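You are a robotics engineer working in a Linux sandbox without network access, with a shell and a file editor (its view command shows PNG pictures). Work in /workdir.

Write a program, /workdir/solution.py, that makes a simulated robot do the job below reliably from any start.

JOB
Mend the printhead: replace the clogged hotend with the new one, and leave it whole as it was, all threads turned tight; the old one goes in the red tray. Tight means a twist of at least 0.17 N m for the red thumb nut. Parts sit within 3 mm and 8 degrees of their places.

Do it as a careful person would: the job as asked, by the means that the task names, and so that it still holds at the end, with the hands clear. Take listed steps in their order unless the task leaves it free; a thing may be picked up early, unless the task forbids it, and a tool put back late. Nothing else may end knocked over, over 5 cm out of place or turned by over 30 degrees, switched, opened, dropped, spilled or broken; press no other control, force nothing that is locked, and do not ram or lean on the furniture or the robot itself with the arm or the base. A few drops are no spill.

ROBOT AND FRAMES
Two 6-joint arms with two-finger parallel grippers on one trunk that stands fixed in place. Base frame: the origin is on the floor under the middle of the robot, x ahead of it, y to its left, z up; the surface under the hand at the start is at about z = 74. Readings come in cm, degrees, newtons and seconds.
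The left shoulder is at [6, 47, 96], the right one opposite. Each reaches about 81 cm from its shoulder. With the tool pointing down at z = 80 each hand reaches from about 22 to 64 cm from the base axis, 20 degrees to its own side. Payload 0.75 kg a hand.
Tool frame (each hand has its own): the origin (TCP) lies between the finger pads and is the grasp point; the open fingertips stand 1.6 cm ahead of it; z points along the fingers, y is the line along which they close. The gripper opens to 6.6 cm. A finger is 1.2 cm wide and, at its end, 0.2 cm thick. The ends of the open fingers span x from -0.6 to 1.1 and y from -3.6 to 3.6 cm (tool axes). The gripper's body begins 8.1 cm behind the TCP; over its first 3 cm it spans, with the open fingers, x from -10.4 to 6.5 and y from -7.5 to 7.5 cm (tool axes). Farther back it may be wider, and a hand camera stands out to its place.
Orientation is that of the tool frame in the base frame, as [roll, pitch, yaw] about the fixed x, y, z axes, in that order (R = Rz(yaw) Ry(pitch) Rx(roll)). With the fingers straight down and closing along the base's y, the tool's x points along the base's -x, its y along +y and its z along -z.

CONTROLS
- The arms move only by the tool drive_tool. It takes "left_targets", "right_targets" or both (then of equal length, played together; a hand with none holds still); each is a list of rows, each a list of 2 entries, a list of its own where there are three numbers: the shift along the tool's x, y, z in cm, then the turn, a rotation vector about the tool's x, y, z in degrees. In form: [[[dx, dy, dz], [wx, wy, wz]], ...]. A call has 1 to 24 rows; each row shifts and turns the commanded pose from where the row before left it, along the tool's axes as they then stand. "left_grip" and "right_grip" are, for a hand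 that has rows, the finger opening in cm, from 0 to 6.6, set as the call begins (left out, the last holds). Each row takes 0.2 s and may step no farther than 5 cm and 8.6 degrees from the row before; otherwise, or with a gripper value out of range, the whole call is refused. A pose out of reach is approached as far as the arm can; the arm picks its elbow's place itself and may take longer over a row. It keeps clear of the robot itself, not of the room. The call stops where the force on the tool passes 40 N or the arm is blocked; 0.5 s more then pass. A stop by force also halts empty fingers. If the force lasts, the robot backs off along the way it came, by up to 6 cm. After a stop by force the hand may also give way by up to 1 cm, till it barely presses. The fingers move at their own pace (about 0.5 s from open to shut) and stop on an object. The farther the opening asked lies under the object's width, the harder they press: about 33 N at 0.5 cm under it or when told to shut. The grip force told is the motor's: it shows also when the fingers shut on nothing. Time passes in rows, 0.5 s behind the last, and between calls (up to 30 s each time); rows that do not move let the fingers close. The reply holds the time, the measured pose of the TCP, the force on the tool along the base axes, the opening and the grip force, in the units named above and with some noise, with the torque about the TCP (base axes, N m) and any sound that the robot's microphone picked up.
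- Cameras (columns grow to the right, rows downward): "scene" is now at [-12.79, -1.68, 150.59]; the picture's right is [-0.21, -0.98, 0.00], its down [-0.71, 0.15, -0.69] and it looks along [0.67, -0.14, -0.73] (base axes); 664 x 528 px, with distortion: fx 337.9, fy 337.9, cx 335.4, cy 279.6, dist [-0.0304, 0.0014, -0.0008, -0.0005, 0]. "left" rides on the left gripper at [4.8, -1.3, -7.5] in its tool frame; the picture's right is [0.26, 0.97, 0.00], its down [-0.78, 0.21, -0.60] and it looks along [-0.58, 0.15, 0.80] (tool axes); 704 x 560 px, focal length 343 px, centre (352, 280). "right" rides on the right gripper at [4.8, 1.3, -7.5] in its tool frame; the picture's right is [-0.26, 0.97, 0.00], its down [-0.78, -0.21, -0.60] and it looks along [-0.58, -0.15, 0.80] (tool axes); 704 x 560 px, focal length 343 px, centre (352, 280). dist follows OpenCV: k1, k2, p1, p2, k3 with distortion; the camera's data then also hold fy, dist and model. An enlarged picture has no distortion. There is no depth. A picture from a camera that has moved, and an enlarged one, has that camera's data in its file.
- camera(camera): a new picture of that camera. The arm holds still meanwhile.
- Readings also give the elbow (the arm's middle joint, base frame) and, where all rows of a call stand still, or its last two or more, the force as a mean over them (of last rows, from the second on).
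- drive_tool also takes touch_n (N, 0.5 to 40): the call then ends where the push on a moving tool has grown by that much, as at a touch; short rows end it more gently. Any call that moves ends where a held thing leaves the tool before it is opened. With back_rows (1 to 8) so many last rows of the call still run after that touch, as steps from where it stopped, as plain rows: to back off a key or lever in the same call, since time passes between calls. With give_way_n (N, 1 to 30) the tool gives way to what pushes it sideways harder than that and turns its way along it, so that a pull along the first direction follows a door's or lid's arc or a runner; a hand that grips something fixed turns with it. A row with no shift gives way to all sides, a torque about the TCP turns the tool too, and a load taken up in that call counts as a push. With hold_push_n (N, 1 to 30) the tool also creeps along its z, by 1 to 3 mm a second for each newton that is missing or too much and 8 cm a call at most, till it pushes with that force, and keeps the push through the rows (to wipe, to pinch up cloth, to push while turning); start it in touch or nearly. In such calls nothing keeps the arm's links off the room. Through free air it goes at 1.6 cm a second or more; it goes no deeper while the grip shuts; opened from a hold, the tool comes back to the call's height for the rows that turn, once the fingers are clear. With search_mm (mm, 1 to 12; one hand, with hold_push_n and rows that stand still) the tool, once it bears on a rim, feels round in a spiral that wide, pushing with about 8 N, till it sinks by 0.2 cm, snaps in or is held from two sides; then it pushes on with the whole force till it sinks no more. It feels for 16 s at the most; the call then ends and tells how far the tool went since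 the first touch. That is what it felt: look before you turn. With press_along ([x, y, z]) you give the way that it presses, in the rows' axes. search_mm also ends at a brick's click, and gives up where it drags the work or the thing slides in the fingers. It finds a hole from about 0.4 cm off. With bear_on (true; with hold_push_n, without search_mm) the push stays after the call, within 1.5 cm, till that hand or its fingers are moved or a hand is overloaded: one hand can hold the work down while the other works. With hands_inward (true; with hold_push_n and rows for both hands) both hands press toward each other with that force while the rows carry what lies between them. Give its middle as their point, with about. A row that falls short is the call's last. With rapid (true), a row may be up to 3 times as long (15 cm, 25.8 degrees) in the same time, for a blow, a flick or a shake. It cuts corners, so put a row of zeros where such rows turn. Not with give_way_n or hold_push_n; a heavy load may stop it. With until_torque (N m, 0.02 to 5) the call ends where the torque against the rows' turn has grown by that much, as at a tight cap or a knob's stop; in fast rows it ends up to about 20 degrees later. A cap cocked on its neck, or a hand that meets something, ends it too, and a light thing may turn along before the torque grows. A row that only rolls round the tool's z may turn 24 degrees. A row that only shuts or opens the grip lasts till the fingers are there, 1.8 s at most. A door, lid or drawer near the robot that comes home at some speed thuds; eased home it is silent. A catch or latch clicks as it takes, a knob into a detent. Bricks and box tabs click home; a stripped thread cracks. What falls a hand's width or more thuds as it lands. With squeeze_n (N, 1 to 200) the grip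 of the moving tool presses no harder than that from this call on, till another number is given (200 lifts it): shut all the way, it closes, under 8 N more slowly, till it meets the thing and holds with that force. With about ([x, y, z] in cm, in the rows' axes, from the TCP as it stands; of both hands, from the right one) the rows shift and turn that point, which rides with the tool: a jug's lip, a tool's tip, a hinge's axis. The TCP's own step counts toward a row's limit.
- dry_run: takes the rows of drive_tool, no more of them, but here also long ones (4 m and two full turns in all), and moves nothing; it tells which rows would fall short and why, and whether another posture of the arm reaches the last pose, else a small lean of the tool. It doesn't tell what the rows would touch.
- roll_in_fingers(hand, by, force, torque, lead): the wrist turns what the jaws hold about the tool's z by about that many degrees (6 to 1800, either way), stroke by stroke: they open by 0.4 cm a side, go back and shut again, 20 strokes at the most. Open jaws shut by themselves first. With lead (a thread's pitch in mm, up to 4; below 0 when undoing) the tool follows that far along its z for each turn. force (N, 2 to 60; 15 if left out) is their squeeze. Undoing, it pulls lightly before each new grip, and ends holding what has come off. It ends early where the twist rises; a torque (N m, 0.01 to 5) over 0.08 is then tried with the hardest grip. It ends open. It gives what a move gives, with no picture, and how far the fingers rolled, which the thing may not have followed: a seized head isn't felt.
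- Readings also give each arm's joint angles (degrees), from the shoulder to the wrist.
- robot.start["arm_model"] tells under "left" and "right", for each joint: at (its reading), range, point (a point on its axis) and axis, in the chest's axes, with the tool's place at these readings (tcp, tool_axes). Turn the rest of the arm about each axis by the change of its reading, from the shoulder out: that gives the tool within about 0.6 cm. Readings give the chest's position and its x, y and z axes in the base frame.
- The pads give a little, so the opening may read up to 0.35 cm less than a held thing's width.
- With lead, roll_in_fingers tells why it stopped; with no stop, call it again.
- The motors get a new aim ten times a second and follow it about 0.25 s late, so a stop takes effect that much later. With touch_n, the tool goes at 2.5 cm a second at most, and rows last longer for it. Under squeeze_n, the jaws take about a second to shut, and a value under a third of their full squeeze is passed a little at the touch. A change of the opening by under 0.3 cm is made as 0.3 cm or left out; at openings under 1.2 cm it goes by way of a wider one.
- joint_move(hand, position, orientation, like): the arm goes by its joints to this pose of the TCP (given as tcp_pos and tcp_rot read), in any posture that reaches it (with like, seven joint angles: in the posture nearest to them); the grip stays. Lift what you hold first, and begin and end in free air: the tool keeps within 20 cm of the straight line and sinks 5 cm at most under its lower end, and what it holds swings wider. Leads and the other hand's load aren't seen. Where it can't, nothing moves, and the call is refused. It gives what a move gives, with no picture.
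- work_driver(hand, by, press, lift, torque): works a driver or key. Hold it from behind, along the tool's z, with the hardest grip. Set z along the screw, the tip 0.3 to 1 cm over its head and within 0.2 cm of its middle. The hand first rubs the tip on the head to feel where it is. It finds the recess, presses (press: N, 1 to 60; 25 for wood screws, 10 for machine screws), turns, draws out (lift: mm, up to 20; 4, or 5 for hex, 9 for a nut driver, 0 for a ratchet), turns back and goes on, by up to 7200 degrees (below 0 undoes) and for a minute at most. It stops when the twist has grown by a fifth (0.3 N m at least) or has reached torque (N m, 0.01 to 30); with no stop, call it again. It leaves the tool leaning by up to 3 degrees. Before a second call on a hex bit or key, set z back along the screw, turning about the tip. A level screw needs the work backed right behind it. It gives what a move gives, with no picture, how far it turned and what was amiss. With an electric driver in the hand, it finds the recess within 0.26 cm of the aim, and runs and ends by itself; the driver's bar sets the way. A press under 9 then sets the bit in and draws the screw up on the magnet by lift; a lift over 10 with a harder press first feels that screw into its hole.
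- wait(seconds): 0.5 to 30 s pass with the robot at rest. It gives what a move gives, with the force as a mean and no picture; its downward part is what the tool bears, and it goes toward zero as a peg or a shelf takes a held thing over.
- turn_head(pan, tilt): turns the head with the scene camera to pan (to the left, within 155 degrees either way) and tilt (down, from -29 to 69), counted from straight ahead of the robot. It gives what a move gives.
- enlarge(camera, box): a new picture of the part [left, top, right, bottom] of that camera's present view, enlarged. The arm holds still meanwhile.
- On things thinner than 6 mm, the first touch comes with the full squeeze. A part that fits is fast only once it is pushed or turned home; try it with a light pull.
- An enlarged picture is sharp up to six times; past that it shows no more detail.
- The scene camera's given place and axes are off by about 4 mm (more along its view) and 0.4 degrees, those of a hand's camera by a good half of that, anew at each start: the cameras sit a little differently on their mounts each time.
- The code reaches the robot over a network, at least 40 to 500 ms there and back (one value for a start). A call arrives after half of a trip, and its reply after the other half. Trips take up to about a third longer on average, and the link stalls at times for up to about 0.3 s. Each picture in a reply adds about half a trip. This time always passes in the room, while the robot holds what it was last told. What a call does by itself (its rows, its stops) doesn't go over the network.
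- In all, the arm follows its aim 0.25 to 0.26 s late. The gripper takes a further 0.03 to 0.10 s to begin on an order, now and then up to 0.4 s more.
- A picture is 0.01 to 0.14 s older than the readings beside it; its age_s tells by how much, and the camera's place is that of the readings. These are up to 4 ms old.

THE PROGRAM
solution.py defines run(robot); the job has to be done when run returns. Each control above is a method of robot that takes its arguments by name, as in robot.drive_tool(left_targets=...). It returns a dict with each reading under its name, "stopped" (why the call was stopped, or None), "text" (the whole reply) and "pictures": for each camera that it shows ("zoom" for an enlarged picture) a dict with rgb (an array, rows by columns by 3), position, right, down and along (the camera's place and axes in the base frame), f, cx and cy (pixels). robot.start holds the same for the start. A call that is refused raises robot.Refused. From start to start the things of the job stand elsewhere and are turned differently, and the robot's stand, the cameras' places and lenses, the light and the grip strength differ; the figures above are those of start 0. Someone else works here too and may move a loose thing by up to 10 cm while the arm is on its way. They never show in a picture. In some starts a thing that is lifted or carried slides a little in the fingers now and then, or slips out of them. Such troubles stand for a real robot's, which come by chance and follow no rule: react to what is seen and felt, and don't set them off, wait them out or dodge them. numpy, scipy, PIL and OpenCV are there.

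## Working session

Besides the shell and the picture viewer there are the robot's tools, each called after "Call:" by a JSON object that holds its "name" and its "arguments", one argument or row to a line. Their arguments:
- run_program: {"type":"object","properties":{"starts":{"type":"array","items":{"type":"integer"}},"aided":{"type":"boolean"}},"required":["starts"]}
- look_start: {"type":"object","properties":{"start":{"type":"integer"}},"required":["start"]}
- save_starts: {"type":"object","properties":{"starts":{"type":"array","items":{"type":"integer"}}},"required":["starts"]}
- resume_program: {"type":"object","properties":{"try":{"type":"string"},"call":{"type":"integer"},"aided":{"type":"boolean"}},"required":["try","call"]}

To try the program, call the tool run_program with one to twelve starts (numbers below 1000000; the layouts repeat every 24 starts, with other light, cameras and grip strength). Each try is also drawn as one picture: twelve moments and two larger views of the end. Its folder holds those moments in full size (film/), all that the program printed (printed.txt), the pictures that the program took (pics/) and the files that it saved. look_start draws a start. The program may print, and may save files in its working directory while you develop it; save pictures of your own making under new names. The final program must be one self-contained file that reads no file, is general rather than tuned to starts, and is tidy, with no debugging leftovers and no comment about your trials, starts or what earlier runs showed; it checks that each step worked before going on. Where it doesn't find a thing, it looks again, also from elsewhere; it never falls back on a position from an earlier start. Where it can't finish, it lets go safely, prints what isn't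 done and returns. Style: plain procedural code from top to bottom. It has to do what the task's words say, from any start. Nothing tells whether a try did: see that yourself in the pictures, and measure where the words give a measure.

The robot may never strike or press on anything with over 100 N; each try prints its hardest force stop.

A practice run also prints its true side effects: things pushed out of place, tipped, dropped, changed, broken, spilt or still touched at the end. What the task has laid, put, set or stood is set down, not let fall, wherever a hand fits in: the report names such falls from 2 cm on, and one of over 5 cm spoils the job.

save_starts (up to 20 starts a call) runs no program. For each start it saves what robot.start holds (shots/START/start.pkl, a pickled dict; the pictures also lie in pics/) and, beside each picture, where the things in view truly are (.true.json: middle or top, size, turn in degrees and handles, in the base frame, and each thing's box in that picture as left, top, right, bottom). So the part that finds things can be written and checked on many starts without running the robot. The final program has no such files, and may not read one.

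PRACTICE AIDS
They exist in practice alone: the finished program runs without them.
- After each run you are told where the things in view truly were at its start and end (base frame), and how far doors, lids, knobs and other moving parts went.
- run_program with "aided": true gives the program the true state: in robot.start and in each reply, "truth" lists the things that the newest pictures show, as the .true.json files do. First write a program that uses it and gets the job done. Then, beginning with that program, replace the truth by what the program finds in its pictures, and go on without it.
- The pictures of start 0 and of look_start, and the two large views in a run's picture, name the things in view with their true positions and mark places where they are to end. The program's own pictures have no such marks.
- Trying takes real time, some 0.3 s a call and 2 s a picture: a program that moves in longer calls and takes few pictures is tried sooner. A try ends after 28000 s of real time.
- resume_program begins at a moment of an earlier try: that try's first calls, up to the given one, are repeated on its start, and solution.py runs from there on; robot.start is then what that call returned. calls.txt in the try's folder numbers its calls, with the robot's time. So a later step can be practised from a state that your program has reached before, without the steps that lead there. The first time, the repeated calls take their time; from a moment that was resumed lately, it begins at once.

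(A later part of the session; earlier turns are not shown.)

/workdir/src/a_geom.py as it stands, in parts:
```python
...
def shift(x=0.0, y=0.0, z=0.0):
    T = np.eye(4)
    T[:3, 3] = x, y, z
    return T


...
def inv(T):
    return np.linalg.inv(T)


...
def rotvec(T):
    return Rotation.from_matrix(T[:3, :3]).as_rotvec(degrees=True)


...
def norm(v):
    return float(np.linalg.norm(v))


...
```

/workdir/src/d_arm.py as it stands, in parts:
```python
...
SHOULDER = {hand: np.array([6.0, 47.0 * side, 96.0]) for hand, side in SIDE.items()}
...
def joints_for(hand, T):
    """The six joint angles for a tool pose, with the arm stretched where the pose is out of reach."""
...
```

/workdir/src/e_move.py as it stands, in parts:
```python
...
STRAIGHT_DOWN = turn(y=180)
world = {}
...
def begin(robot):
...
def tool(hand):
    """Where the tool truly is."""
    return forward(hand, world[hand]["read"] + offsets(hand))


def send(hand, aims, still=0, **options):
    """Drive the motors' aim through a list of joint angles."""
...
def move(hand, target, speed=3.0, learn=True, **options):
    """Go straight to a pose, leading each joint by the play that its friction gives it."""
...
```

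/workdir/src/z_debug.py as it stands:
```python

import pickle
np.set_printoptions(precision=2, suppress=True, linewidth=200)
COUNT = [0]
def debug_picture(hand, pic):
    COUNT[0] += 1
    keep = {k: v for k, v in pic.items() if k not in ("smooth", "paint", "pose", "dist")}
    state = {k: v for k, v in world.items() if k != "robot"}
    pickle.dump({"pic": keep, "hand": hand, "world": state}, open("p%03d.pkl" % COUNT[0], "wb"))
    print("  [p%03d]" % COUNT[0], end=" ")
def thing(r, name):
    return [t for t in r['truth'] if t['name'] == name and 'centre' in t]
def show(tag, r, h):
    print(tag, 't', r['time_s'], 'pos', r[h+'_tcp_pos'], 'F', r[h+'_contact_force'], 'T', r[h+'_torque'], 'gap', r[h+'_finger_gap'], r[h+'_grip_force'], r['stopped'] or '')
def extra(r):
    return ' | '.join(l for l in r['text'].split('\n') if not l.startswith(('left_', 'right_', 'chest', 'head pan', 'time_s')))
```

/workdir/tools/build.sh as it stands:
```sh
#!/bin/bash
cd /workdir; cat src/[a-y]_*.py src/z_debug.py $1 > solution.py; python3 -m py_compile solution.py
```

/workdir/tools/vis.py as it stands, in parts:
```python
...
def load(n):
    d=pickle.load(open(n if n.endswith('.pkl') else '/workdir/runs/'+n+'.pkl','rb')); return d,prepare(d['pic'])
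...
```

```bash
cd /workdir && cat exp/e4.py exp/e5.py; cat runs/007_start1/printed.txt | cut -c1-200 | head -150; ls runs/007_start1 runs/007_start1/film
```

```text
WHOLE = whole_model(M0)
def see_head(h, model=WHOLE, reach=0.4):
    pic = look(h, around(head_pose(), (-5.5, 5.5), (-5.5, 6.5), (1, 8)))
    T0 = head_in_camera(h, world["guess"])
    T, share, info = fit(pic, model, T0, [2, 2, 2, 6, 6, 6], [fingers_seen(h)], reach=reach)
    if share > 0.4: learn_from_head(h, T, info)
    print('head', round(share, 2), 'innov', gap_between(T0, T), 'left', gap_between(head_in_camera(h, world["guess"]), T), 'guess', world['guess'])
def view_pose(h, P, yaw, pitch, dist):
    R = turn(z=yaw) @ STRAIGHT_DOWN @ turn(y=pitch)
    return moved_to(R, np.array(P) - R[:3, :3] @ apply(MOUNT[h], [0, 0, dist]))
def run(robot):
    begin(robot)
    h = 'left'
    move('right', shift(30, -35, 100) @ STRAIGHT_DOWN)
    T = shift(42, 6, 88) @ STRAIGHT_DOWN
    move(h, T)
    arm = world[h]
    for name, dq in (('radial', np.array([0, -0.1, 0.2, 0, -0.1, 0])), ('waist', np.array([0.03, 0, 0, 0, 0, 0])), ('wrist', np.array([0, 0, 0, 0, 0.08, 0])), ('shoulder', np.array([0, -0.05, 0, 0, 0, 0]))):
        for wig in (0, 1):
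            send(h, [arm['aim'] + dq * 30 * (1 if name != 'shoulder' else 2)])
            a0 = arm['aim'].copy(); r0 = arm['read'].copy(); out = []; F = []
            for i in range(16):
                q = arm['aim'] + dq
                r = send(h, [q + [0, 0, 0, 0, 0, 3], q] if wig else [q])
                out.append(arm['read'] - r0)
                F.append(r[h + '_tcp_pos'])
            out = np.array(out); F = np.array(F)
            print(name, 'wig', wig, 'lag', r0 - a0)
            for j in np.flatnonzero(dq): print('   j', j, out[:, j])
            print('   step mm', np.linalg.norm(np.diff(F, axis=0), axis=1) * 10)
        move(h, T)
    for r_ in (58, 59, 59.5, 60, 60.3, 60.6):
        P = SHOULDER[h] * [1, 1, 0] + [r_ * 0.7071, -r_ * 0.7071, 82.5]
        rows = [gap_between(forward(h, arm['aim']), shift(*P) @ STRAIGHT_DOWN).reshape(2, 3).tolist()]
        print(r_, robot.dry_run(left_targets=rows)['text'])

WHOLE = whole_model(M0)
def see_head(h, model=WHOLE, reach=0.4):
    pic = look(h, around(head_pose(), (-5.5, 5.5), (-5.5, 6.5), (1, 8)))
    T0 = head_in_camera(h, world["guess"])
    T, share, info = fit(pic, model, T0, [2, 2, 2, 6, 6, 6], [fingers_seen(h)], reach=reach)
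    if share > 0.4: learn_from_head(h, T, info)
    print('head', round(share, 2), 'innov', gap_between(T0, T), 'left', gap_between(head_in_camera(h, world["guess"]), T), 'guess', world['guess'])
def view_pose(h, P, yaw, pitch, dist):
    R = turn(z=yaw) @ STRAIGHT_DOWN @ turn(y=pitch)
    return moved_to(R, np.array(P) - R[:3, :3] @ apply(MOUNT[h], [0, 0, dist]))
def taus(h, r):
    q = world[h]['read']; T = forward(h, q); out = []
    for j in range(6):
        d = np.zeros(6); d[j] = 0.01
        B = forward(h, q + d)
        v = (B[:3, 3] - T[:3, 3]) / 100 / np.radians(0.01); w = rotvec(B @ inv(T)) / 0.01
        out.append(v @ r[h + '_contact_force'] + w @ r[h + '_torque'])
    return np.array(out)
def run(robot):
    begin(robot)
    h = 'left'
    move('right', shift(30, -35, 100) @ STRAIGHT_DOWN)
    T = shift(42, 6, 88) @ STRAIGHT_DOWN
    move(h, T)
    arm = world[h]
    for name, dq, pre in (('shoulder', np.array([0, -0.06, 0, 0, 0, 0]), -50), ('wrist', np.array([0, 0, 0, 0, 0.05, 0]), -50), ('waist', np.array([0.03, 0, 0, 0, 0, 0]), -50)):
        send(h, [arm['aim'] + dq * pre])
        a0 = arm['aim'].copy(); r0 = arm['read'].copy(); print(name, 'lag', r0 - a0)
        for i in range(34):
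            r = send(h, [arm['aim'] + dq], still=5)
            print(i, arm['read'] - r0, taus(h, r), r[h + '_tcp_pos'])
        move(h, T)
    for i in range(6):
        r = send(h, [], still=5); print('still', arm['read'] - r0, taus(h, r), r[h + '_tcp_pos'])
shoulder lag [-0.03 -0.24  0.05 -0.34  0.28  0.08]
0 [-0.01 -0.01  0.05 -0.   -0.05 -0.01] [0.22 0.42 1.78 0.18 1.58 0.02] [41.51, 6.36, 84.85]
1 [-0.01  0.05 -0.02 -0.    0.01 -0.01] [-0.06  2.09  3.64  0.04  2.33  0.01] [41.51, 6.36, 84.83]
2 [ 0.02  0.23 -0.46  0.03  0.14  0.01] [-0.36  0.69  2.02 -0.08  1.51 -0.  ] [41.57, 6.24, 84.88]
3 [ 0.01  0.23 -0.52  0.03  0.2   0.  ] [ 0.06  1.43  3.48  0.07  2.45 -0.03] [41.58, 6.24, 84.91]
4 [ 0.01  0.28 -0.76 -0.    0.36  0.01] [0.06 1.37 3.42 0.06 2.45 0.01] [41.62, 6.21, 84.98]
5 [ 0.01  0.29 -0.93  0.03  0.6  -0.  ] [-0.19  1.17  3.17 -0.04  2.31 -0.  ] [41.61, 6.21, 85.06]
6 [ 0.01  0.32 -0.94  0.11  0.2  -0.  ] [-0.18  0.1   0.77 -0.09  0.68  0.  ] [41.68, 6.09, 85.03]
7 [-0.    0.3  -0.9   0.11  0.18 -0.01] [0.12 0.28 1.37 0.03 1.06 0.  ] [41.68, 6.1, 85.03]
8 [-0.    0.3  -0.9   0.11  0.18 -0.01] [ 0.59  1.05  1.94  0.18  1.19 -0.02] [41.68, 6.1, 85.03]
9 [ 0.    0.35 -0.98  0.11  0.39 -0.01] [-0.5   1.34  2.05 -0.21  1.14 -0.01] [41.65, 6.13, 85.03]
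10 [-0.01  0.28 -1.1   0.12  0.65  0.03] [0.2  1.07 2.74 0.1  1.95 0.01] [41.64, 6.15, 85.16]
11 [ 0.    0.23 -1.04  0.01  0.2   0.01] [-0.19 -1.03 -1.98  0.   -1.26 -0.01] [41.75, 6.06, 85.17]
12 [ 0.01  0.21 -1.01  0.01  0.18  0.02] [ 0.06 -0.75 -1.65  0.13 -1.07  0.  ] [41.74, 6.06, 85.17]
13 [ 0.    0.23 -1.04  0.01  0.2   0.01] [-0.52 -0.59 -0.82 -0.13 -0.48  0.01] [41.75, 6.06, 85.17]
14 [ 0.    0.23 -1.04  0.01  0.2   0.01] [-0.2  -0.63 -0.94 -0.   -0.57  0.01] [41.75, 6.06, 85.17]
15 [ 0.    0.23 -1.04  0.01  0.2   0.01] [-0.2  -0.33 -0.51  0.02 -0.4   0.04] [41.75, 6.06, 85.17]
16 [-0.01  0.23 -1.05  0.05  0.28 -0.01] [-0.18  0.62  0.24 -0.01 -0.21 -0.01] [41.73, 6.08, 85.17]
17 [ 0.    0.21 -1.    0.02  0.41 -0.  ] [-0.06  1.48  1.9   0.1   0.95  0.04] [41.69, 6.13, 85.17]
18 [ 0.    0.32 -1.28  0.04  0.14  0.  ] [-0.06 -0.56 -2.33 -0.1  -1.83 -0.05] [41.82, 5.97, 85.2]
19 [-0.01  0.36 -1.27  0.05  0.2  -0.01] [-0.31 -1.28 -2.98 -0.09 -2.1  -0.  ] [41.8, 6.0, 85.15]
20 [-0.01  0.36 -1.27  0.05  0.2  -0.01] [-0.39 -0.13 -1.14 -0.15 -1.    0.  ] [41.8, 6.0, 85.15]
21 [-0.01  0.36 -1.27  0.05  0.2  -0.01] [ 0.44  0.18 -0.99  0.11 -1.11 -0.04] [41.8, 6.0, 85.15]
22 [-0.01  0.36 -1.27  0.05  0.2  -0.01] [-0.24  0.36 -0.76 -0.13 -0.97 -0.03] [41.8, 6.0, 85.15]
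23 [-0.    0.33 -1.2   0.05  0.16 -0.01] [-0.2   0.14 -0.87 -0.08 -1.05 -0.02] [41.79, 6.01, 85.15]
24 [-0.    0.33 -1.2   0.05  0.16 -0.01] [ 0.1   0.29 -0.65  0.03 -0.9   0.01] [41.79, 6.01, 85.15]
25 [ 0.01  0.28 -1.09  0.02  0.32  0.01] [-0.16  0.72 -0.61 -0.08 -0.89 -0.02] [41.73, 6.08, 85.15]
26 [ 0.01  0.27 -1.1   0.02  0.33  0.01] [-0.08  1.72  1.57 -0.03  0.51 -0.01] [41.73, 6.08, 85.16]
27 [ 0.01  0.27 -1.1   0.02  0.33  0.01] [-0.47  1.14  1.19 -0.22  0.45 -0.02] [41.73, 6.08, 85.16]
28 [-0.01  0.29 -1.21  0.06  0.51 -0.01] [-0.35  1.99  1.77 -0.11  0.53  0.  ] [41.72, 6.09, 85.2]
29 [-0.    0.3  -1.24  0.02  0.56 -0.  ] [0.42 1.66 1.18 0.12 0.17 0.  ] [41.72, 6.1, 85.2]
30 [-0.01  0.28 -1.2   0.14  0.54 -0.07] [-0.15  1.38 -0.1  -0.15 -0.77  0.01] [41.69, 6.08, 85.2]
31 [-0.01  0.28 -1.2   0.14  0.54 -0.07] [ 0.6   0.85 -0.37  0.17 -0.74 -0.02] [41.69, 6.08, 85.2]
32 [-0.02  0.3  -1.24  0.14  0.55 -0.08] [ 0.35  1.11 -0.14  0.03 -0.74  0.04] [41.7, 6.08, 85.2]
33 [-0.01  0.23 -1.41  0.14  0.68 -0.07] [-0.28  2.16  1.72 -0.16  0.42 -0.02] [41.73, 6.04, 85.36]
wrist lag [-0.15  2.03 -1.6  -0.21  1.19  0.03]
0 [-0.01  0.01 -0.03 -0.01 -0.27 -0.01] [ 0.13 -0.49 -3.12  0.15 -2.58  0.01] [43.19, 5.55, 87.88]
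1 [-0.01  0.01 -0.03 -0.01 -0.27 -0.01] [-0.35 -0.98 -3.73 -0.04 -2.89 -0.03] [43.19, 5.55, 87.88]
2 [-0.01  0.01 -0.03 -0.01 -0.27 -0.01] [-0.18 -0.43 -3.02  0.03 -2.5   0.04] [43.19, 5.55, 87.88]
3 [-0.01  0.01 -0.03 -0.01 -0.27 -0.01] [ 0.03 -0.9  -3.5   0.08 -2.75  0.  ] [43.19, 5.55, 87.88]
4 [-0.01  0.   -0.04 -0.01 -0.26 -0.01] [-0.04  0.26 -1.97 -0.04 -1.98  0.01] [43.19, 5.55, 87.89]
5 [-0.01  0.   -0.04 -0.01 -0.26 -0.01] [-0.19 -0.32 -2.42 -0.05 -2.13 -0.01] [43.19, 5.55, 87.89]
6 [-0.01  0.   -0.04 -0.01 -0.26 -0.01] [-0.09  0.23 -1.98 -0.03 -1.99 -0.01] [43.19, 5.55, 87.89]
7 [-0.01  0.   -0.04 -0.01 -0.26 -0.01] [-0.07  0.06 -2.23 -0.04 -2.14 -0.02] [43.19, 5.55, 87.89]
8 [-0.01  0.   -0.04 -0.01 -0.26 -0.01] [ 0.21 -0.51 -2.53  0.08 -2.12  0.02] [43.19, 5.55, 87.89]
9 [-0.01  0.01  0.13 -0.   -0.2  -0.02] [-0.24  0.54 -1.55 -0.05 -1.82  0.03] [43.13, 5.62, 87.8]
10 [-0.01  0.01  0.13 -0.   -0.2  -0.02] [-0.11  0.37 -1.78 -0.09 -1.95 -0.01] [43.13, 5.62, 87.8]
11 [-0.01  0.01  0.13 -0.   -0.2  -0.02] [-0.34  0.46 -1.86 -0.13 -2.05 -0.03] [43.13, 5.62, 87.8]
12 [-0.01  0.01  0.13 -0.   -0.2  -0.02] [ 0.11  0.03 -1.72  0.04 -1.72  0.01] [43.13, 5.62, 87.8]
13 [-0.01  0.01  0.13 -0.   -0.2  -0.02] [ 0.04  0.17 -1.84 -0.01 -1.9  -0.03] [43.13, 5.62, 87.8]
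14 [-0.01 -0.11  0.31 -0.   -0.27 -0.01] [-0.1  -0.5  -3.47 -0.05 -3.   -0.  ] [43.1, 5.65, 87.82]
15 [-0.   -0.11  0.1  -0.11  0.59  0.02] [0.21 1.89 1.69 0.14 0.52 0.01] [42.98, 5.82, 87.91]
16 [-0.   -0.11  0.1  -0.11  0.59  0.02] [ 0.18  1.9   1.82  0.15  0.65 -0.02] [42.98, 5.82, 87.91]
17 [-0.   -0.11  0.1  -0.11  0.59  0.02] [-0.18  1.86  1.56 -0.01  0.42  0.  ] [42.98, 5.82, 87.91]
18 [-0.   -0.11  0.1  -0.11  0.59  0.02] [-0.11  0.73 -0.55  0.04 -0.89  0.02] [42.98, 5.82, 87.91]
19 [-0.   -0.11  0.1  -0.11  0.59  0.02] [ 0.61  0.79 -0.64  0.28 -1.01 -0.02] [42.98, 5.82, 87.91]
20 [ 0.03 -0.1   0.09 -0.11  0.59  0.1 ] [-0.29  0.5  -1.48 -0.04 -1.6  -0.01] [42.96, 5.8, 87.91]
21 [ 0.03 -0.1   0.09 -0.11  0.59  0.1 ] [ 0.2   0.41 -1.5   0.16 -1.56  0.02] [42.96, 5.8, 87.91]
22 [ 0.03 -0.1   0.09 -0.11  0.59  0.1 ] [-0.17  0.19 -1.99 -0.1  -2.01 -0.01] [42.96, 5.8, 87.91]
23 [ 0.03 -0.1   0.09 -0.11  0.59  0.1 ] [-0.16 -0.18 -2.43 -0.11 -2.24 -0.01] [42.96, 5.8, 87.91]
24 [ 0.03 -0.1   0.09 -0.11  0.59  0.1 ] [-0.22 -0.49 -2.38 -0.11 -2.05 -0.  ] [42.96, 5.8, 87.91]
25 [ 0.03 -0.1   0.09 -0.11  0.59  0.1 ] [-0.18  0.05 -2.18 -0.08 -2.11 -0.01] [42.96, 5.8, 87.91]
26 [ 0.03 -0.1   0.09 -0.11  0.59  0.1 ] [-0.21 -0.25 -2.5  -0.09 -2.28 -0.01] [42.96, 5.8, 87.91]
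27 [ 0.03 -0.1   0.09 -0.11  0.59  0.1 ] [-0.15  0.25 -2.24 -0.1  -2.28 -0.03] [42.96, 5.8, 87.91]
28 [ 0.04 -0.16  0.14 -0.18  1.11  0.17] [0.23 1.98 1.75 0.11 0.51 0.  ] [42.84, 5.95, 87.94]
29 [ 0.04 -0.16  0.14 -0.18  1.11  0.17] [-0.39  1.91  1.63 -0.14  0.44 -0.06] [42.84, 5.95, 87.94]
30 [ 0.04 -0.16  0.14 -0.18  1.11  0.17] [ 0.03  2.08  1.9   0.04  0.61 -0.02] [42.84, 5.95, 87.94]
31 [ 0.04 -0.16  0.14 -0.18  1.11  0.17] [0.14 2.06 1.91 0.16 0.65 0.02] [42.84, 5.95, 87.94]
32 [ 0.04 -0.16  0.14 -0.18  1.11  0.17] [-0.49  0.72 -0.36 -0.11 -0.69  0.03] [42.84, 5.95, 87.94]
33 [ 0.08 -0.18  0.17 -0.18  1.1   0.21] [-0.13  0.31 -1.55  0.03 -1.56 -0.01] [42.81, 5.93, 87.94]
waist lag [ 0.03  2.14 -1.81 -0.44  0.98  0.18]
0 [-0.01  0.02 -0.03 -0.    0.01 -0.01] [ 0.39  1.5   0.55  0.2  -0.35  0.02] [43.13, 7.28, 88.0]
1 [-0.01  0.02 -0.03 -0.    0.01 -0.01] [ 0.09  1.76  0.74  0.13 -0.32  0.02] [43.13, 7.28, 88.0]
2 [-0.02  0.06 -0.1   0.04  0.13 -0.03] [-0.1   1.53  0.95  0.06  0.01  0.04] [43.12, 7.29, 88.0]
3 [-0.02  0.06 -0.1   0.04  0.13 -0.03] [-0.28  1.99  1.2  -0.01 -0.01  0.03] [43.12, 7.29, 88.0]
4 [-0.02  0.06 -0.1   0.04  0.13 -0.03] [-0.06  1.74  1.06  0.06  0.    0.  ] [43.12, 7.29, 88.0]
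5 [ 0.02  0.06 -0.11  0.04  0.13 -0.03] [-0.34  0.83 -0.44 -0.04 -0.9   0.  ] [43.09, 7.26, 88.0]
6 [ 0.02  0.06 -0.11  0.04  0.13 -0.03] [ 0.11  0.76 -0.69  0.08 -1.13 -0.01] [43.09, 7.26, 88.0]
7 [ 0.07  0.02 -0.06  0.04  0.12 -0.04] [-0.19  0.87 -0.55  0.02 -1.    0.02] [43.05, 7.24, 88.01]
8 [ 0.07  0.02 -0.06  0.04  0.12 -0.04] [ 0.15  1.02 -0.43  0.08 -0.99  0.  ] [43.05, 7.24, 88.01]
9 [ 0.11  0.03 -0.07  0.04  0.12  0.06] [ 0.03  0.71 -0.6   0.07 -1.01 -0.04] [43.02, 7.21, 88.01]
10 [ 0.18  0.09 -0.17  0.04  0.16  0.12] [-0.48  0.63 -0.84 -0.1  -1.09  0.02] [42.99, 7.15, 88.0]
11 [ 0.21  0.1  -0.18  0.04  0.17  0.1 ] [-0.25  0.47 -0.77 -0.04 -1.06  0.  ] [42.97, 7.13, 88.0]
12 [ 0.21  0.1  -0.18  0.04  0.17  0.1 ] [ 0.21  0.77 -0.6   0.13 -1.03  0.  ] [42.97, 7.13, 88.0]
13 [ 0.24  0.02 -0.04  0.04  0.1  -0.02] [ 0.18  0.9  -0.03  0.05 -0.59  0.01] [42.93, 7.13, 88.0]
14 [ 0.27  0.07 -0.28  0.01  0.38  0.01] [-0.3   1.94  1.76 -0.08  0.55  0.  ] [42.92, 7.12, 88.08]
15 [ 0.27  0.07 -0.28  0.01  0.38  0.01] [ 0.14  2.14  1.98  0.05  0.65 -0.  ] [42.92, 7.12, 88.08]
16 [ 0.29  0.05 -0.25  0.    0.37 -0.06] [-0.3   1.47  1.05 -0.11  0.17 -0.01] [42.9, 7.11, 88.08]
17 [ 0.29  0.05 -0.25  0.    0.37 -0.06] [ 0.    1.44  1.12 -0.    0.25  0.  ] [42.9, 7.11, 88.08]
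18 [ 0.29  0.05 -0.25  0.    0.37 -0.06] [0.15 1.45 1.2  0.09 0.34 0.01] [42.9, 7.11, 88.08]
19 [ 0.4  -0.   -0.13  0.04  0.26 -0.06] [-0.08  1.48  1.23  0.04  0.3   0.02] [42.81, 7.04, 88.07]
20 [ 0.4  -0.   -0.13  0.04  0.26 -0.06] [-0.21  1.35  1.31 -0.08  0.46  0.01] [42.81, 7.04, 88.07]
21 [ 0.4  -0.   -0.13  0.04  0.26 -0.06] [-0.15  1.34  1.2  -0.02  0.35  0.02] [42.81, 7.04, 88.07]
22 [ 0.4  -0.   -0.13  0.04  0.26 -0.06] [ 0.28  1.4   1.25  0.13  0.36 -0.03] [42.81, 7.04, 88.07]
23 [ 0.4  -0.01 -0.14  0.04  0.28 -0.06] [0.23 1.62 1.35 0.15 0.35 0.02] [42.81, 7.04, 88.08]
24 [ 0.4  -0.01 -0.14  0.04  0.28 -0.06] [ 0.19  2.16  1.64  0.07  0.35 -0.02] [42.81, 7.04, 88.08]
25 [ 0.56  0.08 -0.31  0.04  0.36 -0.  ] [-0.18  1.65  1.34 -0.08  0.32 -0.07] [42.72, 6.91, 88.08]
26 [ 0.56  0.08 -0.31  0.04  0.36 -0.  ] [ 0.41  1.88  1.46  0.15  0.32 -0.04] [42.72, 6.91, 88.08]
27 [ 0.57  0.02 -0.19  0.04  0.26  0.06] [ 0.03  2.07  1.53  0.04  0.28 -0.01] [42.71, 6.91, 88.08]
28 [ 0.59 -0.   -0.14  0.11 -0.16 -0.07] [-0.   -0.21 -2.32 -0.08 -2.   -0.03] [42.76, 6.79, 88.07]
29 [ 0.59 -0.01 -0.15  0.11 -0.14 -0.07] [ 0.19 -0.1  -2.4  -0.03 -2.14 -0.01] [42.76, 6.79, 88.08]
30 [ 0.59 -0.01 -0.15  0.11 -0.14 -0.07] [-0.09 -0.29 -2.38 -0.09 -2.03  0.02] [42.76, 6.79, 88.08]
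31 [ 0.59 -0.01 -0.15  0.11 -0.14 -0.07] [ 0.08 -0.44 -2.49 -0.05 -2.04  0.04] [42.76, 6.79, 88.08]
32 [ 0.69 -0.03 -0.1   0.11 -0.17 -0.17] [ 0.13 -0.35 -2.26 -0.06 -1.89 -0.  ] [42.68, 6.73, 88.08]
33 [ 0.69 -0.03 -0.1   0.11 -0.17 -0.17] [-0.27 -0.53 -2.43 -0.21 -1.95 -0.  ] [42.68, 6.73, 88.08]
still [ 1.42 -0.02 -0.16  1.01 -0.65 -0.12] [-0.04 -1.32 -3.7  -0.07 -2.7  -0.01] [42.06, 5.92, 88.09]
still [ 1.42 -0.02 -0.16  1.01 -0.65 -0.12] [ 0.27 -0.68 -3.15  0.03 -2.49 -0.02] [42.06, 5.92, 88.09]
still [ 1.42 -0.02 -0.16  1.01 -0.65 -0.12] [ 0.06 -0.78 -3.24 -0.09 -2.56 -0.05] [42.06, 5.92, 88.09]
still [ 1.42 -0.02 -0.16  1.01 -0.65 -0.12] [-0.43 -0.76 -3.24 -0.26 -2.58 -0.02] [42.06, 5.92, 88.09]
still [ 1.42 -0.02 -0.16  1.01 -0.65 -0.12] [-0.15 -0.26 -2.97 -0.16 -2.54 -0.  ] [42.06, 5.92, 88.09]
still [ 1.42 -0.02 -0.16  1.01 -0.65 -0.12] [ 0.31 -0.65 -3.22  0.04 -2.61 -0.  ] [42.06, 5.92, 88.09]
runs/007_start1:
calls.txt
film
film.png
pics
printed.txt
solution.py

runs/007_start1/film:
00_0s.png
01_18s.png
02_35s.png
03_47s.png
04_64s.png
05_81s.png
06_98s.png
07_118s.png
08_140s.png
09_158s.png
10_186s.png
11_217s.png
```

View /workdir/start0/pics/000_scene.png

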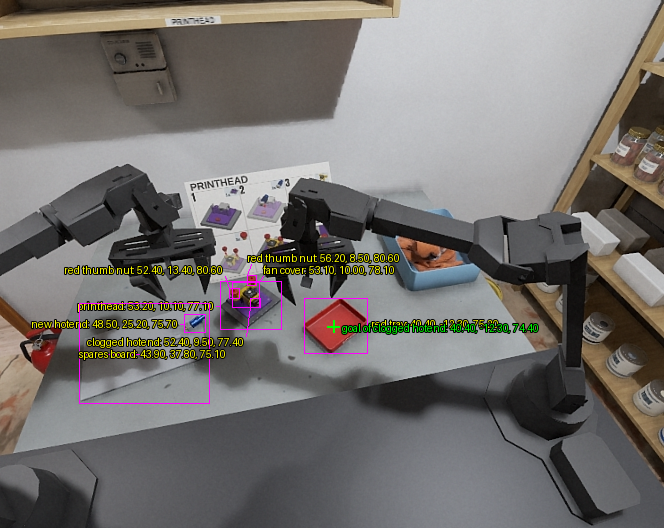

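```bash
cd /workdir && cat runs/006_start1/printed.txt | cut -c1-200 | head -60; nproc; free -g
```

```text
radial wig 0 lag [-0.04  1.81 -1.1  -0.21  0.84  0.12]
   j 1 [-0.09 -0.09 -0.35 -0.35 -0.35 -0.46 -0.54 -0.59 -0.64 -0.83 -0.83 -1.15 -1.09 -1.11 -1.42 -1.45]
   j 2 [0.19 0.19 0.81 0.81 0.81 1.06 1.22 1.31 1.4  1.74 1.74 2.28 2.31 2.29 2.9  2.94]
   j 4 [-0.1  -0.1  -0.46 -0.46 -0.46 -0.64 -0.73 -0.77 -0.82 -0.96 -0.96 -1.18 -1.28 -1.23 -1.52 -1.5 ]
   step mm [0.   1.46 0.   0.   0.41 0.37 0.22 0.22 0.81 0.   1.38 0.81 0.3  1.45 0.28]
radial wig 1 lag [-0.08  1.8  -1.18 -0.21  0.76  0.25]
   j 1 [-0.04 -0.23 -0.25 -0.49 -0.48 -0.56 -0.73 -0.8  -1.15 -1.22 -1.43 -1.46 -1.48 -1.52 -1.74 -1.74]
   j 2 [0.18 0.58 0.53 1.07 1.02 1.25 1.53 1.73 2.23 2.49 2.8  2.93 2.97 3.11 3.44 3.39]
   j 4 [-0.09 -0.35 -0.28 -0.59 -0.49 -0.57 -0.76 -0.83 -1.32 -1.47 -1.58 -1.67 -1.65 -1.8  -1.91 -1.85]
   step mm [0.91 0.41 1.45 0.22 0.88 0.71 0.71 0.73 0.94 0.97 0.41 0.3  0.36 1.04 0.32]
waist wig 0 lag [ 0.01  0.2  -0.42 -0.33  0.53  0.21]
   j 0 [0.01 0.02 0.02 0.02 0.01 0.01 0.01 0.12 0.12 0.11 0.11 0.11 0.11 0.15 0.21 0.21]
   step mm [0.1  0.   0.   0.1  0.   0.   1.07 0.   1.03 0.1  0.   0.   0.42 0.64 0.  ]
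waist wig 1 lag [ 0.    0.48 -0.96 -0.33  0.74  0.03]
   j 0 [ 0.01  0.01  0.01 -0.01 -0.01  0.05  0.09  0.1   0.15  0.14  0.22  0.23  0.23  0.29  0.3   0.34]
   step mm [0.1  0.   0.14 0.   0.5  0.5  0.   0.54 0.14 0.81 0.14 0.   0.59 0.1  0.37]
wrist wig 0 lag [-0.1   1.88 -1.04 -0.34  0.25  0.22]
   j 4 [-0.01 -0.05 -0.05  0.45  0.41  0.41  0.41  0.44  0.41  0.43  0.48  1.16  1.16  1.16  1.16  1.16]
   step mm [0.14 0.   2.2  0.1  0.   0.   0.77 0.14 0.1  0.41 2.48 0.   0.   0.   0.  ]
wrist wig 1 lag [-0.1   1.58 -0.62 -0.37 -0.14  0.21]
   j 4 [0.58 0.85 0.86 0.88 0.87 0.87 1.   0.98 1.09 1.4  1.4  1.41 1.3  1.58 1.58 1.58]
   step mm [0.85 0.37 0.57 0.   0.   0.5  0.45 0.42 0.68 0.14 0.1  0.41 0.93 0.   0.  ]
shoulder wig 0 lag [-0.01  1.93 -0.45 -0.36  0.28  0.34]
   j 1 [ 0.01  0.06 -0.35 -0.51 -0.51 -0.52 -0.52 -0.52 -0.48 -0.49 -0.42 -0.97 -0.99 -0.99 -0.99 -0.95]
   step mm [0.71 3.83 1.41 0.   0.1  0.   0.   0.57 0.3  1.72 3.95 0.64 0.14 0.   0.28]
shoulder wig 1 lag [ 0.11  1.61 -0.63 -0.26  0.38  0.17]
   j 1 [-0.09 -0.13 -0.16 -0.14 -0.34 -0.38 -0.39 -0.44 -0.46 -0.42 -0.55 -0.52 -0.55 -0.74 -0.74 -0.76]
   step mm [0.33 1.17 0.54 1.76 0.37 0.14 0.87 1.1  1.14 0.55 0.42 0.54 1.73 0.42 1.22]
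58 every row is in reach
59 every row is in reach
59.5 every row is in reach
60 every row is in reach
60.3 left hand would fall short: row 1 (row 1: joint 2 at its end (1 is at the shoulder); short by 0.4 cm and 0.0 degrees; no clear posture reaches the last pose from here; it does with the tool turne
60.6 left hand would fall short: row 1 (row 1: joint 2 at its end (1 is at the shoulder); short by 0.8 cm and 0.0 degrees; no clear posture reaches the last pose from here; it does with the tool turne
2
               total        used        free      shared  buff/cache   available
Mem:               3           0           3           0           0           3
Swap:              0           0           0
```

```bash
cd /workdir && cat > exp/e6.py <<'EOF'

def err(h, T):
    A = tool(h); d = A[:3, 3] - T[:3, 3]; u = T[:3, 3] - SHOULDER[h]; u[2] = 0; u /= norm(u); v = np.cross([0, 0, 1], u)
    w = rotvec(A @ inv(T))
    return np.array([d @ u * 10, d @ v * 10, d[2] * 10, w @ u, w @ v, w[2]])
def run(robot):
    begin(robot)
    h = 'left'; arm = world[h]
    move('right', shift(30, -35, 100) @ STRAIGHT_DOWN)
    for T in (shift(40, 13, 84) @ STRAIGHT_DOWN, shift(45, 4, 84) @ STRAIGHT_DOWN):
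        print('r', norm((T[:3, 3] - SHOULDER[h])[:2]))
        move(h, shift(z=3) @ T)
        corr = np.zeros(6)
        for i in range(6):
            up = [joints_for(h, shift(z=z) @ T) + corr for z in (2, 4)]
            dn = [joints_for(h, shift(z=z) @ T) + corr for z in (2.5, 1.6, 1.2, 0.8, 0.4, 0)]
            send(h, up + dn)
            print('A', i, err(h, T), 'lag', arm['read'] - arm['aim'])
            corr += joints_for(h, T) - arm['read']
        corr = arm['aim'] - joints_for(h, T)
        for z in (-0.4, -0.8, -1.2, -1.6):
            send(h, [joints_for(h, shift(z=z) @ T) + corr]); print('  down', z, err(h, shift(z=z) @ T), 'lag', arm['read'] - arm['aim'])
        for z in (-1.2, -0.8, -0.4, 0, 0.4, 0.8, 1.2, 1.6):
            send(h, [joints_for(h, shift(z=z) @ T) + corr]); print('  up', z, err(h, shift(z=z) @ T), 'lag', arm['read'] - arm['aim'])
        for n in range(2):
            for i in range(6):
                q = arm['aim'] + (joints_for(h, T) - arm['read'])
                w = np.array([0, 0, 0, 0, 0, 2.0])
                send(h, [q] + [q + w, q - w] * 4 + [q])
                print('B', i, err(h, T), 'lag', arm['read'] - arm['aim'])
            T = shift(0.15, 0.1, 0) @ T
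EOF
tools/build.sh exp/e6.py
```

```text
(no output)
```

Call:
{"name": "run_program", "arguments": {
  "starts": [1,2]
}}

```text
start 1: the program ran to its end; ended at 123 s after 63 calls; force stops 0; side effects: none; picture: runs/008_start1/film.png
truly, at the start (base frame, cm): printhead middle [38.2, 3.9, 77.1], turned -51.0 degrees; new hotend middle [36.0, 35.4, 75.7], turned 39.0 degrees; fan cover middle [38.1, 3.9, 78.1], turned -51.0 degrees; red thumb nut middle [37.4, 7.2, 80.6], turned -51.0 degrees; red thumb nut middle [41.3, 2.4, 80.6], turned -51.0 degrees; clogged hotend middle [37.5, 3.4, 77.4], turned -51.0 degrees; red tray top [44.9, -19.3, 74.4], turned -56.0 degrees; spares board middle [36.3, 33.9, 75.1], turned -101.0 degrees; red tray middle [44.9, -19.3, 75.2], turned -56.0 degrees
truly, at the end (base frame, cm): printhead middle [38.2, 3.9, 77.1], turned -51.0 degrees; new hotend middle [36.0, 35.4, 75.7], turned 39.0 degrees; fan cover middle [38.1, 3.9, 78.1], turned -51.0 degrees; red thumb nut middle [37.4, 7.2, 80.6], turned -51.0 degrees; red thumb nut middle [41.3, 2.4, 80.6], turned -51.0 degrees; clogged hotend middle [37.5, 3.4, 77.4], turned -51.0 degrees; red tray top [44.9, -19.3, 74.4], turned -56.0 degrees; red tray middle [44.9, -19.3, 75.2], turned -56.0 degrees; printhead leaflet middle [73.4, 4.4, 87.3], turned -76.0 degrees; spares board middle [36.3, 33.9, 75.1], turned -101.0 degrees; orange t-shirt middle [61.1, -52.2, 77.6], its own corners (two of the hem, then the upper outer ends) [[61.5, -60.1, 74.5], [60.7, -52.9, 74.5], [70.9, -47.3, 74.5], [53.4, -57.7, 74.5]], the middle of its top edge [63.3, -43.8, 74.9], 21% lying open; laundry bin middle [62.0, -52.5, 78.2], turned 0.0 degrees
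3  0.26 -0.1 ] lag [ 0.01  0.43 -1.47 -0.16  0.89 -0.13]
A 2 [-0.17  0.56 -2.4   0.03  0.14 -0.1 ] lag [-0.03  0.66 -1.46 -0.2   0.79 -0.27]
A 3 [-0.66  0.46 -0.9  -0.01  0.34 -0.  ] lag [-0.08  0.9  -1.76 -0.19  1.18 -0.32]
A 4 [ 0.14  0.01 -2.5   0.04 -0.2   0.5 ] lag [-0.07  0.81 -1.1  -0.23  0.41  0.2 ]
A 5 [ 0.43 -0.12  1.9   0.04 -0.03 -0.2 ] lag [-0.04  0.84 -1.53 -0.27  0.77  0.03]
  down -0.4 [ 0.93 -0.17  3.7   0.04 -0.37 -0.2 ] lag [-0.04  0.49 -1.18 -0.27  0.44  0.04]
  down -0.8 [ 0.36 -0.19  3.9   0.01 -0.29 -0.2 ] lag [-0.05  0.37 -0.99 -0.24  0.45  0.03]
  down -1.2 [ 1.28 -0.08  7.1   0.05 -0.57 -0.2 ] lag [-0.04  0.18 -1.22 -0.28  0.61  0.03]
  down -1.6 [ 1.43 -0.21  7.3   0.01 -0.53 -0.2 ] lag [-0.04  0.24 -1.39 -0.24  0.74  0.03]
  up -1.2 [ 1.29 -0.22  2.9   0.05 -0.45 -0.2 ] lag [-0.03  0.55 -1.15 -0.28  0.28  0.05]
  up -0.8 [-0.65  0.18 -1.3   0.04  0.02 -0.2 ] lag [-0.07  0.67 -0.56 -0.27  0.04  0.  ]
  up -0.4 [-2.26 -0.11 -5.1   0.02  0.55 -0.2 ] lag [-0.05  0.95 -0.38 -0.26  0.11  0.03]
  up 0 [-1.98  0.04 -5.9   0.06  0.59 -0.2 ] lag [-0.05  1.12 -0.57 -0.29  0.15  0.03]
  up 0.4 [-1.78  0.13 -6.3   0.02  0.67 -0.2 ] lag [-0.07  1.31 -0.86 -0.25  0.34 -0.  ]
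  up 0.8 [ -2.9   -0.07 -10.     0.05   1.    -0.2 ] lag [-0.04  1.47 -0.46 -0.28  0.11  0.03]
  up 1.2 [ -3.05   0.06 -10.9    0.04   1.12  -0.2 ] lag [-0.06  1.59 -0.51 -0.28  0.16  0.01]
  up 1.6 [ -2.91   0.21 -11.     0.04   1.17  -0.2 ] lag [-0.07  1.68 -0.67 -0.28  0.28 -0.  ]
B 0 [-0.12 -0.43 -1.7  -0.05  0.17 -0.29] lag [-0.05  1.94 -0.85 -0.22  0.37 -0.28]
B 1 [ 0.94 -0.31  2.6  -0.08 -0.09 -0.24] lag [-0.05  2.06 -1.59 -0.14  0.9  -0.53]
B 2 [-1.2  -0.13 -3.    0.03  0.14  0.1 ] lag [-0.02  1.94 -0.77 -0.17  0.34 -0.4 ]
B 3 [ 0.35  0.09  0.6   0.   -0.17  0.1 ] lag [-0.03  1.82 -0.65 -0.18  0.18 -0.31]
B 4 [ 0.63  0.24  4.7   0.04 -0.03 -0.  ] lag [-0.04  1.81 -1.53 -0.21  1.03 -0.31]
B 5 [ 0.14  0.01 -2.2   0.04 -0.2  -0.  ] lag [-0.03  1.7  -0.9  -0.25  0.3  -0.3 ]
B 0 [ 0.04 -0.85  1.    0.04 -0.03 -0.05] lag [ 0.07  1.62 -0.94 -0.29  0.39 -0.24]
B 1 [-0.   -0.    0.4   0.   -0.12 -0.05] lag [ 0.07  1.44 -0.67 -0.3   0.18 -0.29]
B 2 [ 0.69  0.31  3.    0.04 -0.2  -0.1 ] lag [ 0.05  1.3  -0.97 -0.34  0.41 -0.41]
B 3 [ 0.3  -0.27  2.1  -0.17 -0.17  0.06] lag [ 0.02  1.09 -0.95 -0.17  0.44 -0.4 ]
B 4 [ 0.12  0.57  1.1   0.04 -0.15  0.2 ] lag [-0.02  0.88 -0.75 -0.21  0.3  -0.23]
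B 5 [ 1.04  0.54  4.5   0.13 -0.24  0.09] lag [-0.03  0.76 -1.39 -0.34  0.81 -0.13]

start 2: the program ran to its end; ended at 116 s after 63 calls; force stops 0; side effects: none; picture: runs/008_start2/film.png
truly, at the start (base frame, cm): printhead middle [49.2, 7.7, 77.1], turned -100.0 degrees; new hotend middle [35.9, 32.3, 75.7], turned -106.0 degrees; fan cover middle [49.0, 7.7, 78.1], turned -100.0 degrees; red thumb nut middle [51.1, 10.5, 80.6], turned -100.0 degrees; red thumb nut middle [50.0, 4.4, 80.6], turned -100.0 degrees; clogged hotend middle [48.2, 7.8, 77.4], turned -100.0 degrees; red tray top [46.9, -12.1, 74.4], turned -83.0 degrees; red tray middle [46.9, -12.1, 75.2], turned -83.0 degrees; spares board middle [37.8, 37.3, 75.1], turned -87.0 degrees; printhead leaflet middle [70.6, 0.1, 87.3], turned -94.0 degrees
truly, at the end (base frame, cm): printhead middle [49.2, 7.7, 77.1], turned -100.0 degrees; new hotend middle [35.9, 32.3, 75.7], turned -106.0 degrees; fan cover middle [49.0, 7.7, 78.1], turned -100.0 degrees; red thumb nut middle [51.1, 10.5, 80.6], turned -100.0 degrees; red thumb nut middle [50.0, 4.4, 80.6], turned -100.0 degrees; clogged hotend middle [48.2, 7.8, 77.4], turned -100.0 degrees; red tray top [46.9, -12.1, 74.4], turned -83.0 degrees; red tray middle [46.9, -12.1, 75.2], turned -83.0 degrees; printhead leaflet middle [70.6, 0.1, 87.3], turned -94.0 degrees; spares board middle [37.8, 37.3, 75.1], turned -87.0 degrees; orange t-shirt middle [61.1, -52.2, 77.6], its own corners (two of the hem, then the upper outer ends) [[61.5, -60.1, 74.5], [60.7, -52.9, 74.5], [70.9, -47.3, 74.5], [53.4, -57.7, 74.5]], the middle of its top edge [63.3, -43.8, 74.9], 21% lying open; laundry bin middle [62.0, -52.5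, 78.2], turned 0.0 degrees
   0.1   0.76 -0.11] lag [ 0.12  1.99 -2.63 -0.22  1.57 -0.07]
A 2 [-0.07 -0.07  0.4  -0.2  -0.21  0.21] lag [ 0.06  1.67 -2.08 -0.02  1.13  0.06]
A 3 [ 0.71  0.03  3.8  -0.16 -0.24  0.21] lag [-0.    1.44 -2.37  0.14  1.4   0.19]
A 4 [ 1.79  0.94  6.5   0.1  -0.55 -0.21] lag [-0.06  1.11 -2.98  0.05  1.79 -0.06]
A 5 [-0.96  0.73 -2.8   0.08  0.09  0.29] lag [-0.1   1.01 -2.23 -0.04  1.24  0.2 ]
  down -0.4 [-1.46  0.92 -2.5   0.08  0.04  0.29] lag [-0.12  0.76 -1.8  -0.04  1.01  0.18]
  down -0.8 [-1.31  0.64 -1.1   0.09 -0.08  0.29] lag [-0.09  0.6  -1.76 -0.04  1.    0.21]
  down -1.2 [-1.6   0.77 -0.5   0.09 -0.2   0.29] lag [-0.11  0.32 -1.34 -0.05  0.74  0.2 ]
  down -1.6 [-1.19  1.07  0.5   0.09 -0.15  0.29] lag [-0.14  0.47 -1.82 -0.05  1.12  0.17]
  up -1.2 [-1.39  0.99 -3.8   0.09 -0.15  0.29] lag [-0.13  0.65 -1.34 -0.05  0.46  0.18]
  up -0.8 [-4.21  0.71 -7.7   0.11  0.59  0.29] lag [-0.1   0.78 -0.84 -0.06  0.57  0.21]
  up -0.4 [-2.94  0.78 -6.4   0.11  0.47  0.29] lag [-0.1   0.98 -1.47 -0.06  0.89  0.21]
  up 0 [-3.15  0.7  -7.7   0.11  0.59  0.29] lag [-0.09  1.1  -1.46 -0.06  0.88  0.21]
  up 0.4 [-2.87  0.85 -8.1   0.07  0.72  0.29] lag [-0.12  1.36 -1.89 -0.02  1.18  0.18]
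  up 0.8 [-2.38  0.95 -8.1   0.11  0.59  0.29] lag [-0.12  1.34 -1.86 -0.06  1.03  0.18]
  up 1.2 [ -3.01   0.7  -11.2    0.07   0.79   0.29] lag [-0.11  1.48 -1.54 -0.02  0.78  0.19]
  up 1.6 [ -3.01   0.84 -12.6    0.1    0.95   0.29] lag [-0.11  1.71 -1.71 -0.05  0.88  0.19]
B 0 [ 0.07  0.07 -0.5  -0.08 -0.04 -0.24] lag [-0.15  1.71 -1.62  0.04  0.75 -0.1 ]
B 1 [-0.22  0.2   0.6  -0.    0.05 -0.25] lag [-0.17  1.66 -1.64  0.04  0.87 -0.37]
B 2 [ 0.9   0.4   1.1   0.09 -0.2   0.24] lag [-0.18  1.68 -1.9  -0.06  0.9  -0.13]
B 3 [ 1.82  0.37  4.    0.09 -0.37 -0.11] lag [-0.18  1.7  -2.7  -0.15  1.31 -0.23]
B 4 [-2.88 -0.49 -3.7  -0.19  0.75  0.16] lag [-0.2   1.78 -2.14  0.04  1.42 -0.1 ]
B 5 [ 1.22 -0.44 -1.1  -0.16 -0.37 -0.14] lag [-0.21  1.82 -1.99  0.2   0.87 -0.28]
B 0 [-0.14 -1.49  1.1   0.04  0.02 -0.45] lag [-0.05  1.73 -2.04  0.16  1.02 -0.56]
B 1 [ 0.48 -1.25  2.8   0.12 -0.17 -0.11] lag [ 0.12  1.57 -2.26  0.04  1.24 -0.49]
B 2 [-1.15  0.37 -3.1  -0.    0.12  0.15] lag [ 0.08  1.44 -1.42  0.04  0.64 -0.37]
B 3 [ 0.19  0.5   2.1   0.   -0.17  0.05] lag [ 0.03  1.19 -1.34  0.04  0.64 -0.37]
B 4 [ 1.23  1.05  2.5   0.13 -0.29  0.39] lag [-0.03  1.17 -1.76 -0.09  0.8  -0.02]
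B 5 [ 0.13  0.29 -0.6  -0.08 -0.09 -0.34] lag [-0.09  1.13 -1.58 -0.    0.57 -0.43]
```

```bash
cd /workdir && cat > /tmp/l.py <<'EOF'
import json,glob,numpy as np
for s in range(24):
    T={}
    for f in glob.glob(f'/workdir/shots/{s}/pics/*.true.json'):
        d=json.load(open(f))
        d=d if isinstance(d,list) else d.get('things',d.get('truth'))
        for t in d:
            if 'centre' in t: T[t['name']]=t
    p=T['printhead']; c=np.array(p['centre'][:2]); a=np.radians(p['yaw']); R=np.array([[np.cos(a),-np.sin(a)],[np.sin(a),np.cos(a)]])
    n=[c+R@[sx*3.1,1.35] for sx in(-1,1)]
    d=[np.hypot(*(x-[6,47])) for x in n]
    b=T.get('spares board'); l=T.get('printhead leaflet'); h=T.get('new hotend'); tr=T.get('red tray')
    f=lambda t: '-' if t is None else '(%.0f,%.0f,%4.0f)'%(t['centre'][0],t['centre'][1],t['yaw'])
    print(s,'head',f(p),'far nut %.1f'%max(d),'board',f(b),'hot',f(h),'tray',f(tr),'leaflet',f(l))
EOF
python3 /tmp/l.py; cat shots/0/pics/000_scene.true.json | head -c 1500
```

```text
0 head (53,10, -52) far nut 63.2 board (44,38, -78) hot (48,25,-143) tray (40,-12, -59) leaflet -
1 head (38,4, -51) far nut 56.9 board (36,34,-101) hot (36,35,  39) tray (45,-19, -56) leaflet -
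2 head (49,8,-100) far nut 61.2 board (38,37, -87) hot (36,32,-106) tray (47,-12, -83) leaflet (71,0, -94)
3 head (38,6,-123) far nut 53.9 board (43,36, -96) hot (43,37,-107) tray (48,-14,-101) leaflet (73,15,-104)
4 head (41,-1, -42) far nut 62.1 board (46,27, -82) hot (46,24, 175) tray (50,-23, -96) leaflet -
5 head (51,10,-109) far nut 60.2 board (50,37, -93) hot (55,27, 146) tray (55,-11, -71) leaflet -
6 head (45,5,-109) far nut 59.9 board (42,35,-103) hot (48,27, -51) tray (48,-17,-108) leaflet (71,4, -93)
7 head (42,11, -68) far nut 54.4 board (48,42,-103) hot (44,42, -30) tray (40,-8, -83) leaflet -
8 head (35,-2, -66) far nut 60.2 board (35,27, -95) hot (38,22, -29) tray (45,-23,-105) leaflet -
9 head (46,9,-121) far nut 57.8 board (45,39, -79) hot (53,26,-132) tray (52,-9, -91) leaflet -
10 head (46,6, -91) far nut 60.4 board (51,37, -73) hot (49,31,  71) tray (52,-15, -77) leaflet -
11 head (40,9, -79) far nut 54.6 board (48,36,-103) hot (46,24,-120) tray (43,-12,-115) leaflet -
12 head (45,11,-131) far nut 54.7 board (45,39, -84) hot (53,34,-148) tray (56,-8,-108) leaflet -
13 head (31,0, -73) far nut 56.2 board (48,33, -96) hot (44,21, 142) tray (47,-17, -84) leaflet (71,-10, -84)
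14 head (40,-1,-131) far nut 60.9 board (47,28,-111) hot (51,27,-136) tray (50,-20,-103) leaflet -
15 head (33,3, -83) far nut 54.8 board (39,31, -90) hot (47,14,  57) tray (44,-13, -90) leaflet -
16 head (42,6, -66) far nut 58.0 board (38,33, -89) hot (37,32,  26) tray (52,-18, -65) leaflet -
17 head (41,-1, -73) far nut 62.5 board (44,29, -80) hot (39,25,  42) tray (51,-18, -95) leaflet (80,9, -94)
18 head (45,6, -77) far nut 59.9 board (40,37, -96) hot (47,29, 124) tray (43,-11,-110) leaflet (71,2, -97)
19 head (46,8, -96) far nut 59.0 board (44,36, -77) hot (48,35,-151) tray (46,-13, -64) leaflet -
20 head (38,8,-110) far nut 52.6 board (44,36, -89) hot (51,27,  29) tray (45,-13,-125) leaflet (77,17, -95)
21 head (51,8, -92) far nut 62.7 board (45,36,-109) hot (46,38, 121) tray (44,-15, -99) leaflet (73,10, -87)
22 head (45,-3, -69) far nut 66.7 board (40,23, -93) hot (44,19, -80) tray (46,-26, -58) leaflet -
23 head (40,-0, -89) far nut 61.4 board (40,28, -93) hot (32,14, -39) tray (47,-21, -76) leaflet -
{"time_s": 0.0, "things": [{"name": "printhead", "centre": [53.2, 10.1, 77.1], "size": [13.0, 11.6, 6.2], "yaw": -52.0, "tilt": 0, "foot_top_z": [74.0, 80.2], "box": [220, 281, 281, 329]}, {"name": "new hotend", "centre": [48.5, 25.2, 75.7], "size": [2.2, 6.1, 2.2], "yaw": -143.0, "tilt": 0, "foot_top_z": [74.6, 76.8], "box": [184, 314, 205, 332]}, {"name": "fan cover", "centre": [53.1, 10.0, 78.1], "size": [8.2, 5.1, 4.6], "yaw": -52.0, "tilt": 0, "foot_top_z": [75.8, 80.4], "box": [232, 282, 259, 307]}, {"name": "red thumb nut", "centre": [52.4, 13.4, 80.6], "size": [2.4, 2.4, 2.3], "yaw": -52.0, "tilt": 0, "foot_top_z": [79.4, 81.7], "box": [229, 288, 239, 298]}, {"name": "red thumb nut", "centre": [56.2, 8.5, 80.6], "size": [2.4, 2.4, 2.3], "yaw": -52.0, "tilt":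 0, "foot_top_z": [79.4, 81.7], "box": [247, 275, 256, 285]}, {"name": "clogged hotend", "centre": [52.4, 9.5, 77.4], "size": [2.2, 6.1, 2.2], "yaw": -52.0, "tilt": 0, "foot_top_z": [76.3, 78.5], "box": [250, 298, 260, 307]}, {"name": "red tray", "top": [40.4, -12.3, 74.4], "size": [12.8, 9.8], "yaw": -59.0}, {"name": "red tray", "centre": [40.4, -12.3, 75.2], "size": [14.0, 11.0, 2.5], "yaw": -59.0, "tilt": 0, "foot_top_z": [74.0, 76.5], "box": [304, 298, 367, 353]}, {"name": "spares board", "centre": [43.9, 37.8, 75.1], "size": [30.0, 19.0, 2.2], "yaw": -78.0, "tilt": 0, "foot_top_z": [74.0, 76.2], "box": [79, 303, 209, 403]}]}
```

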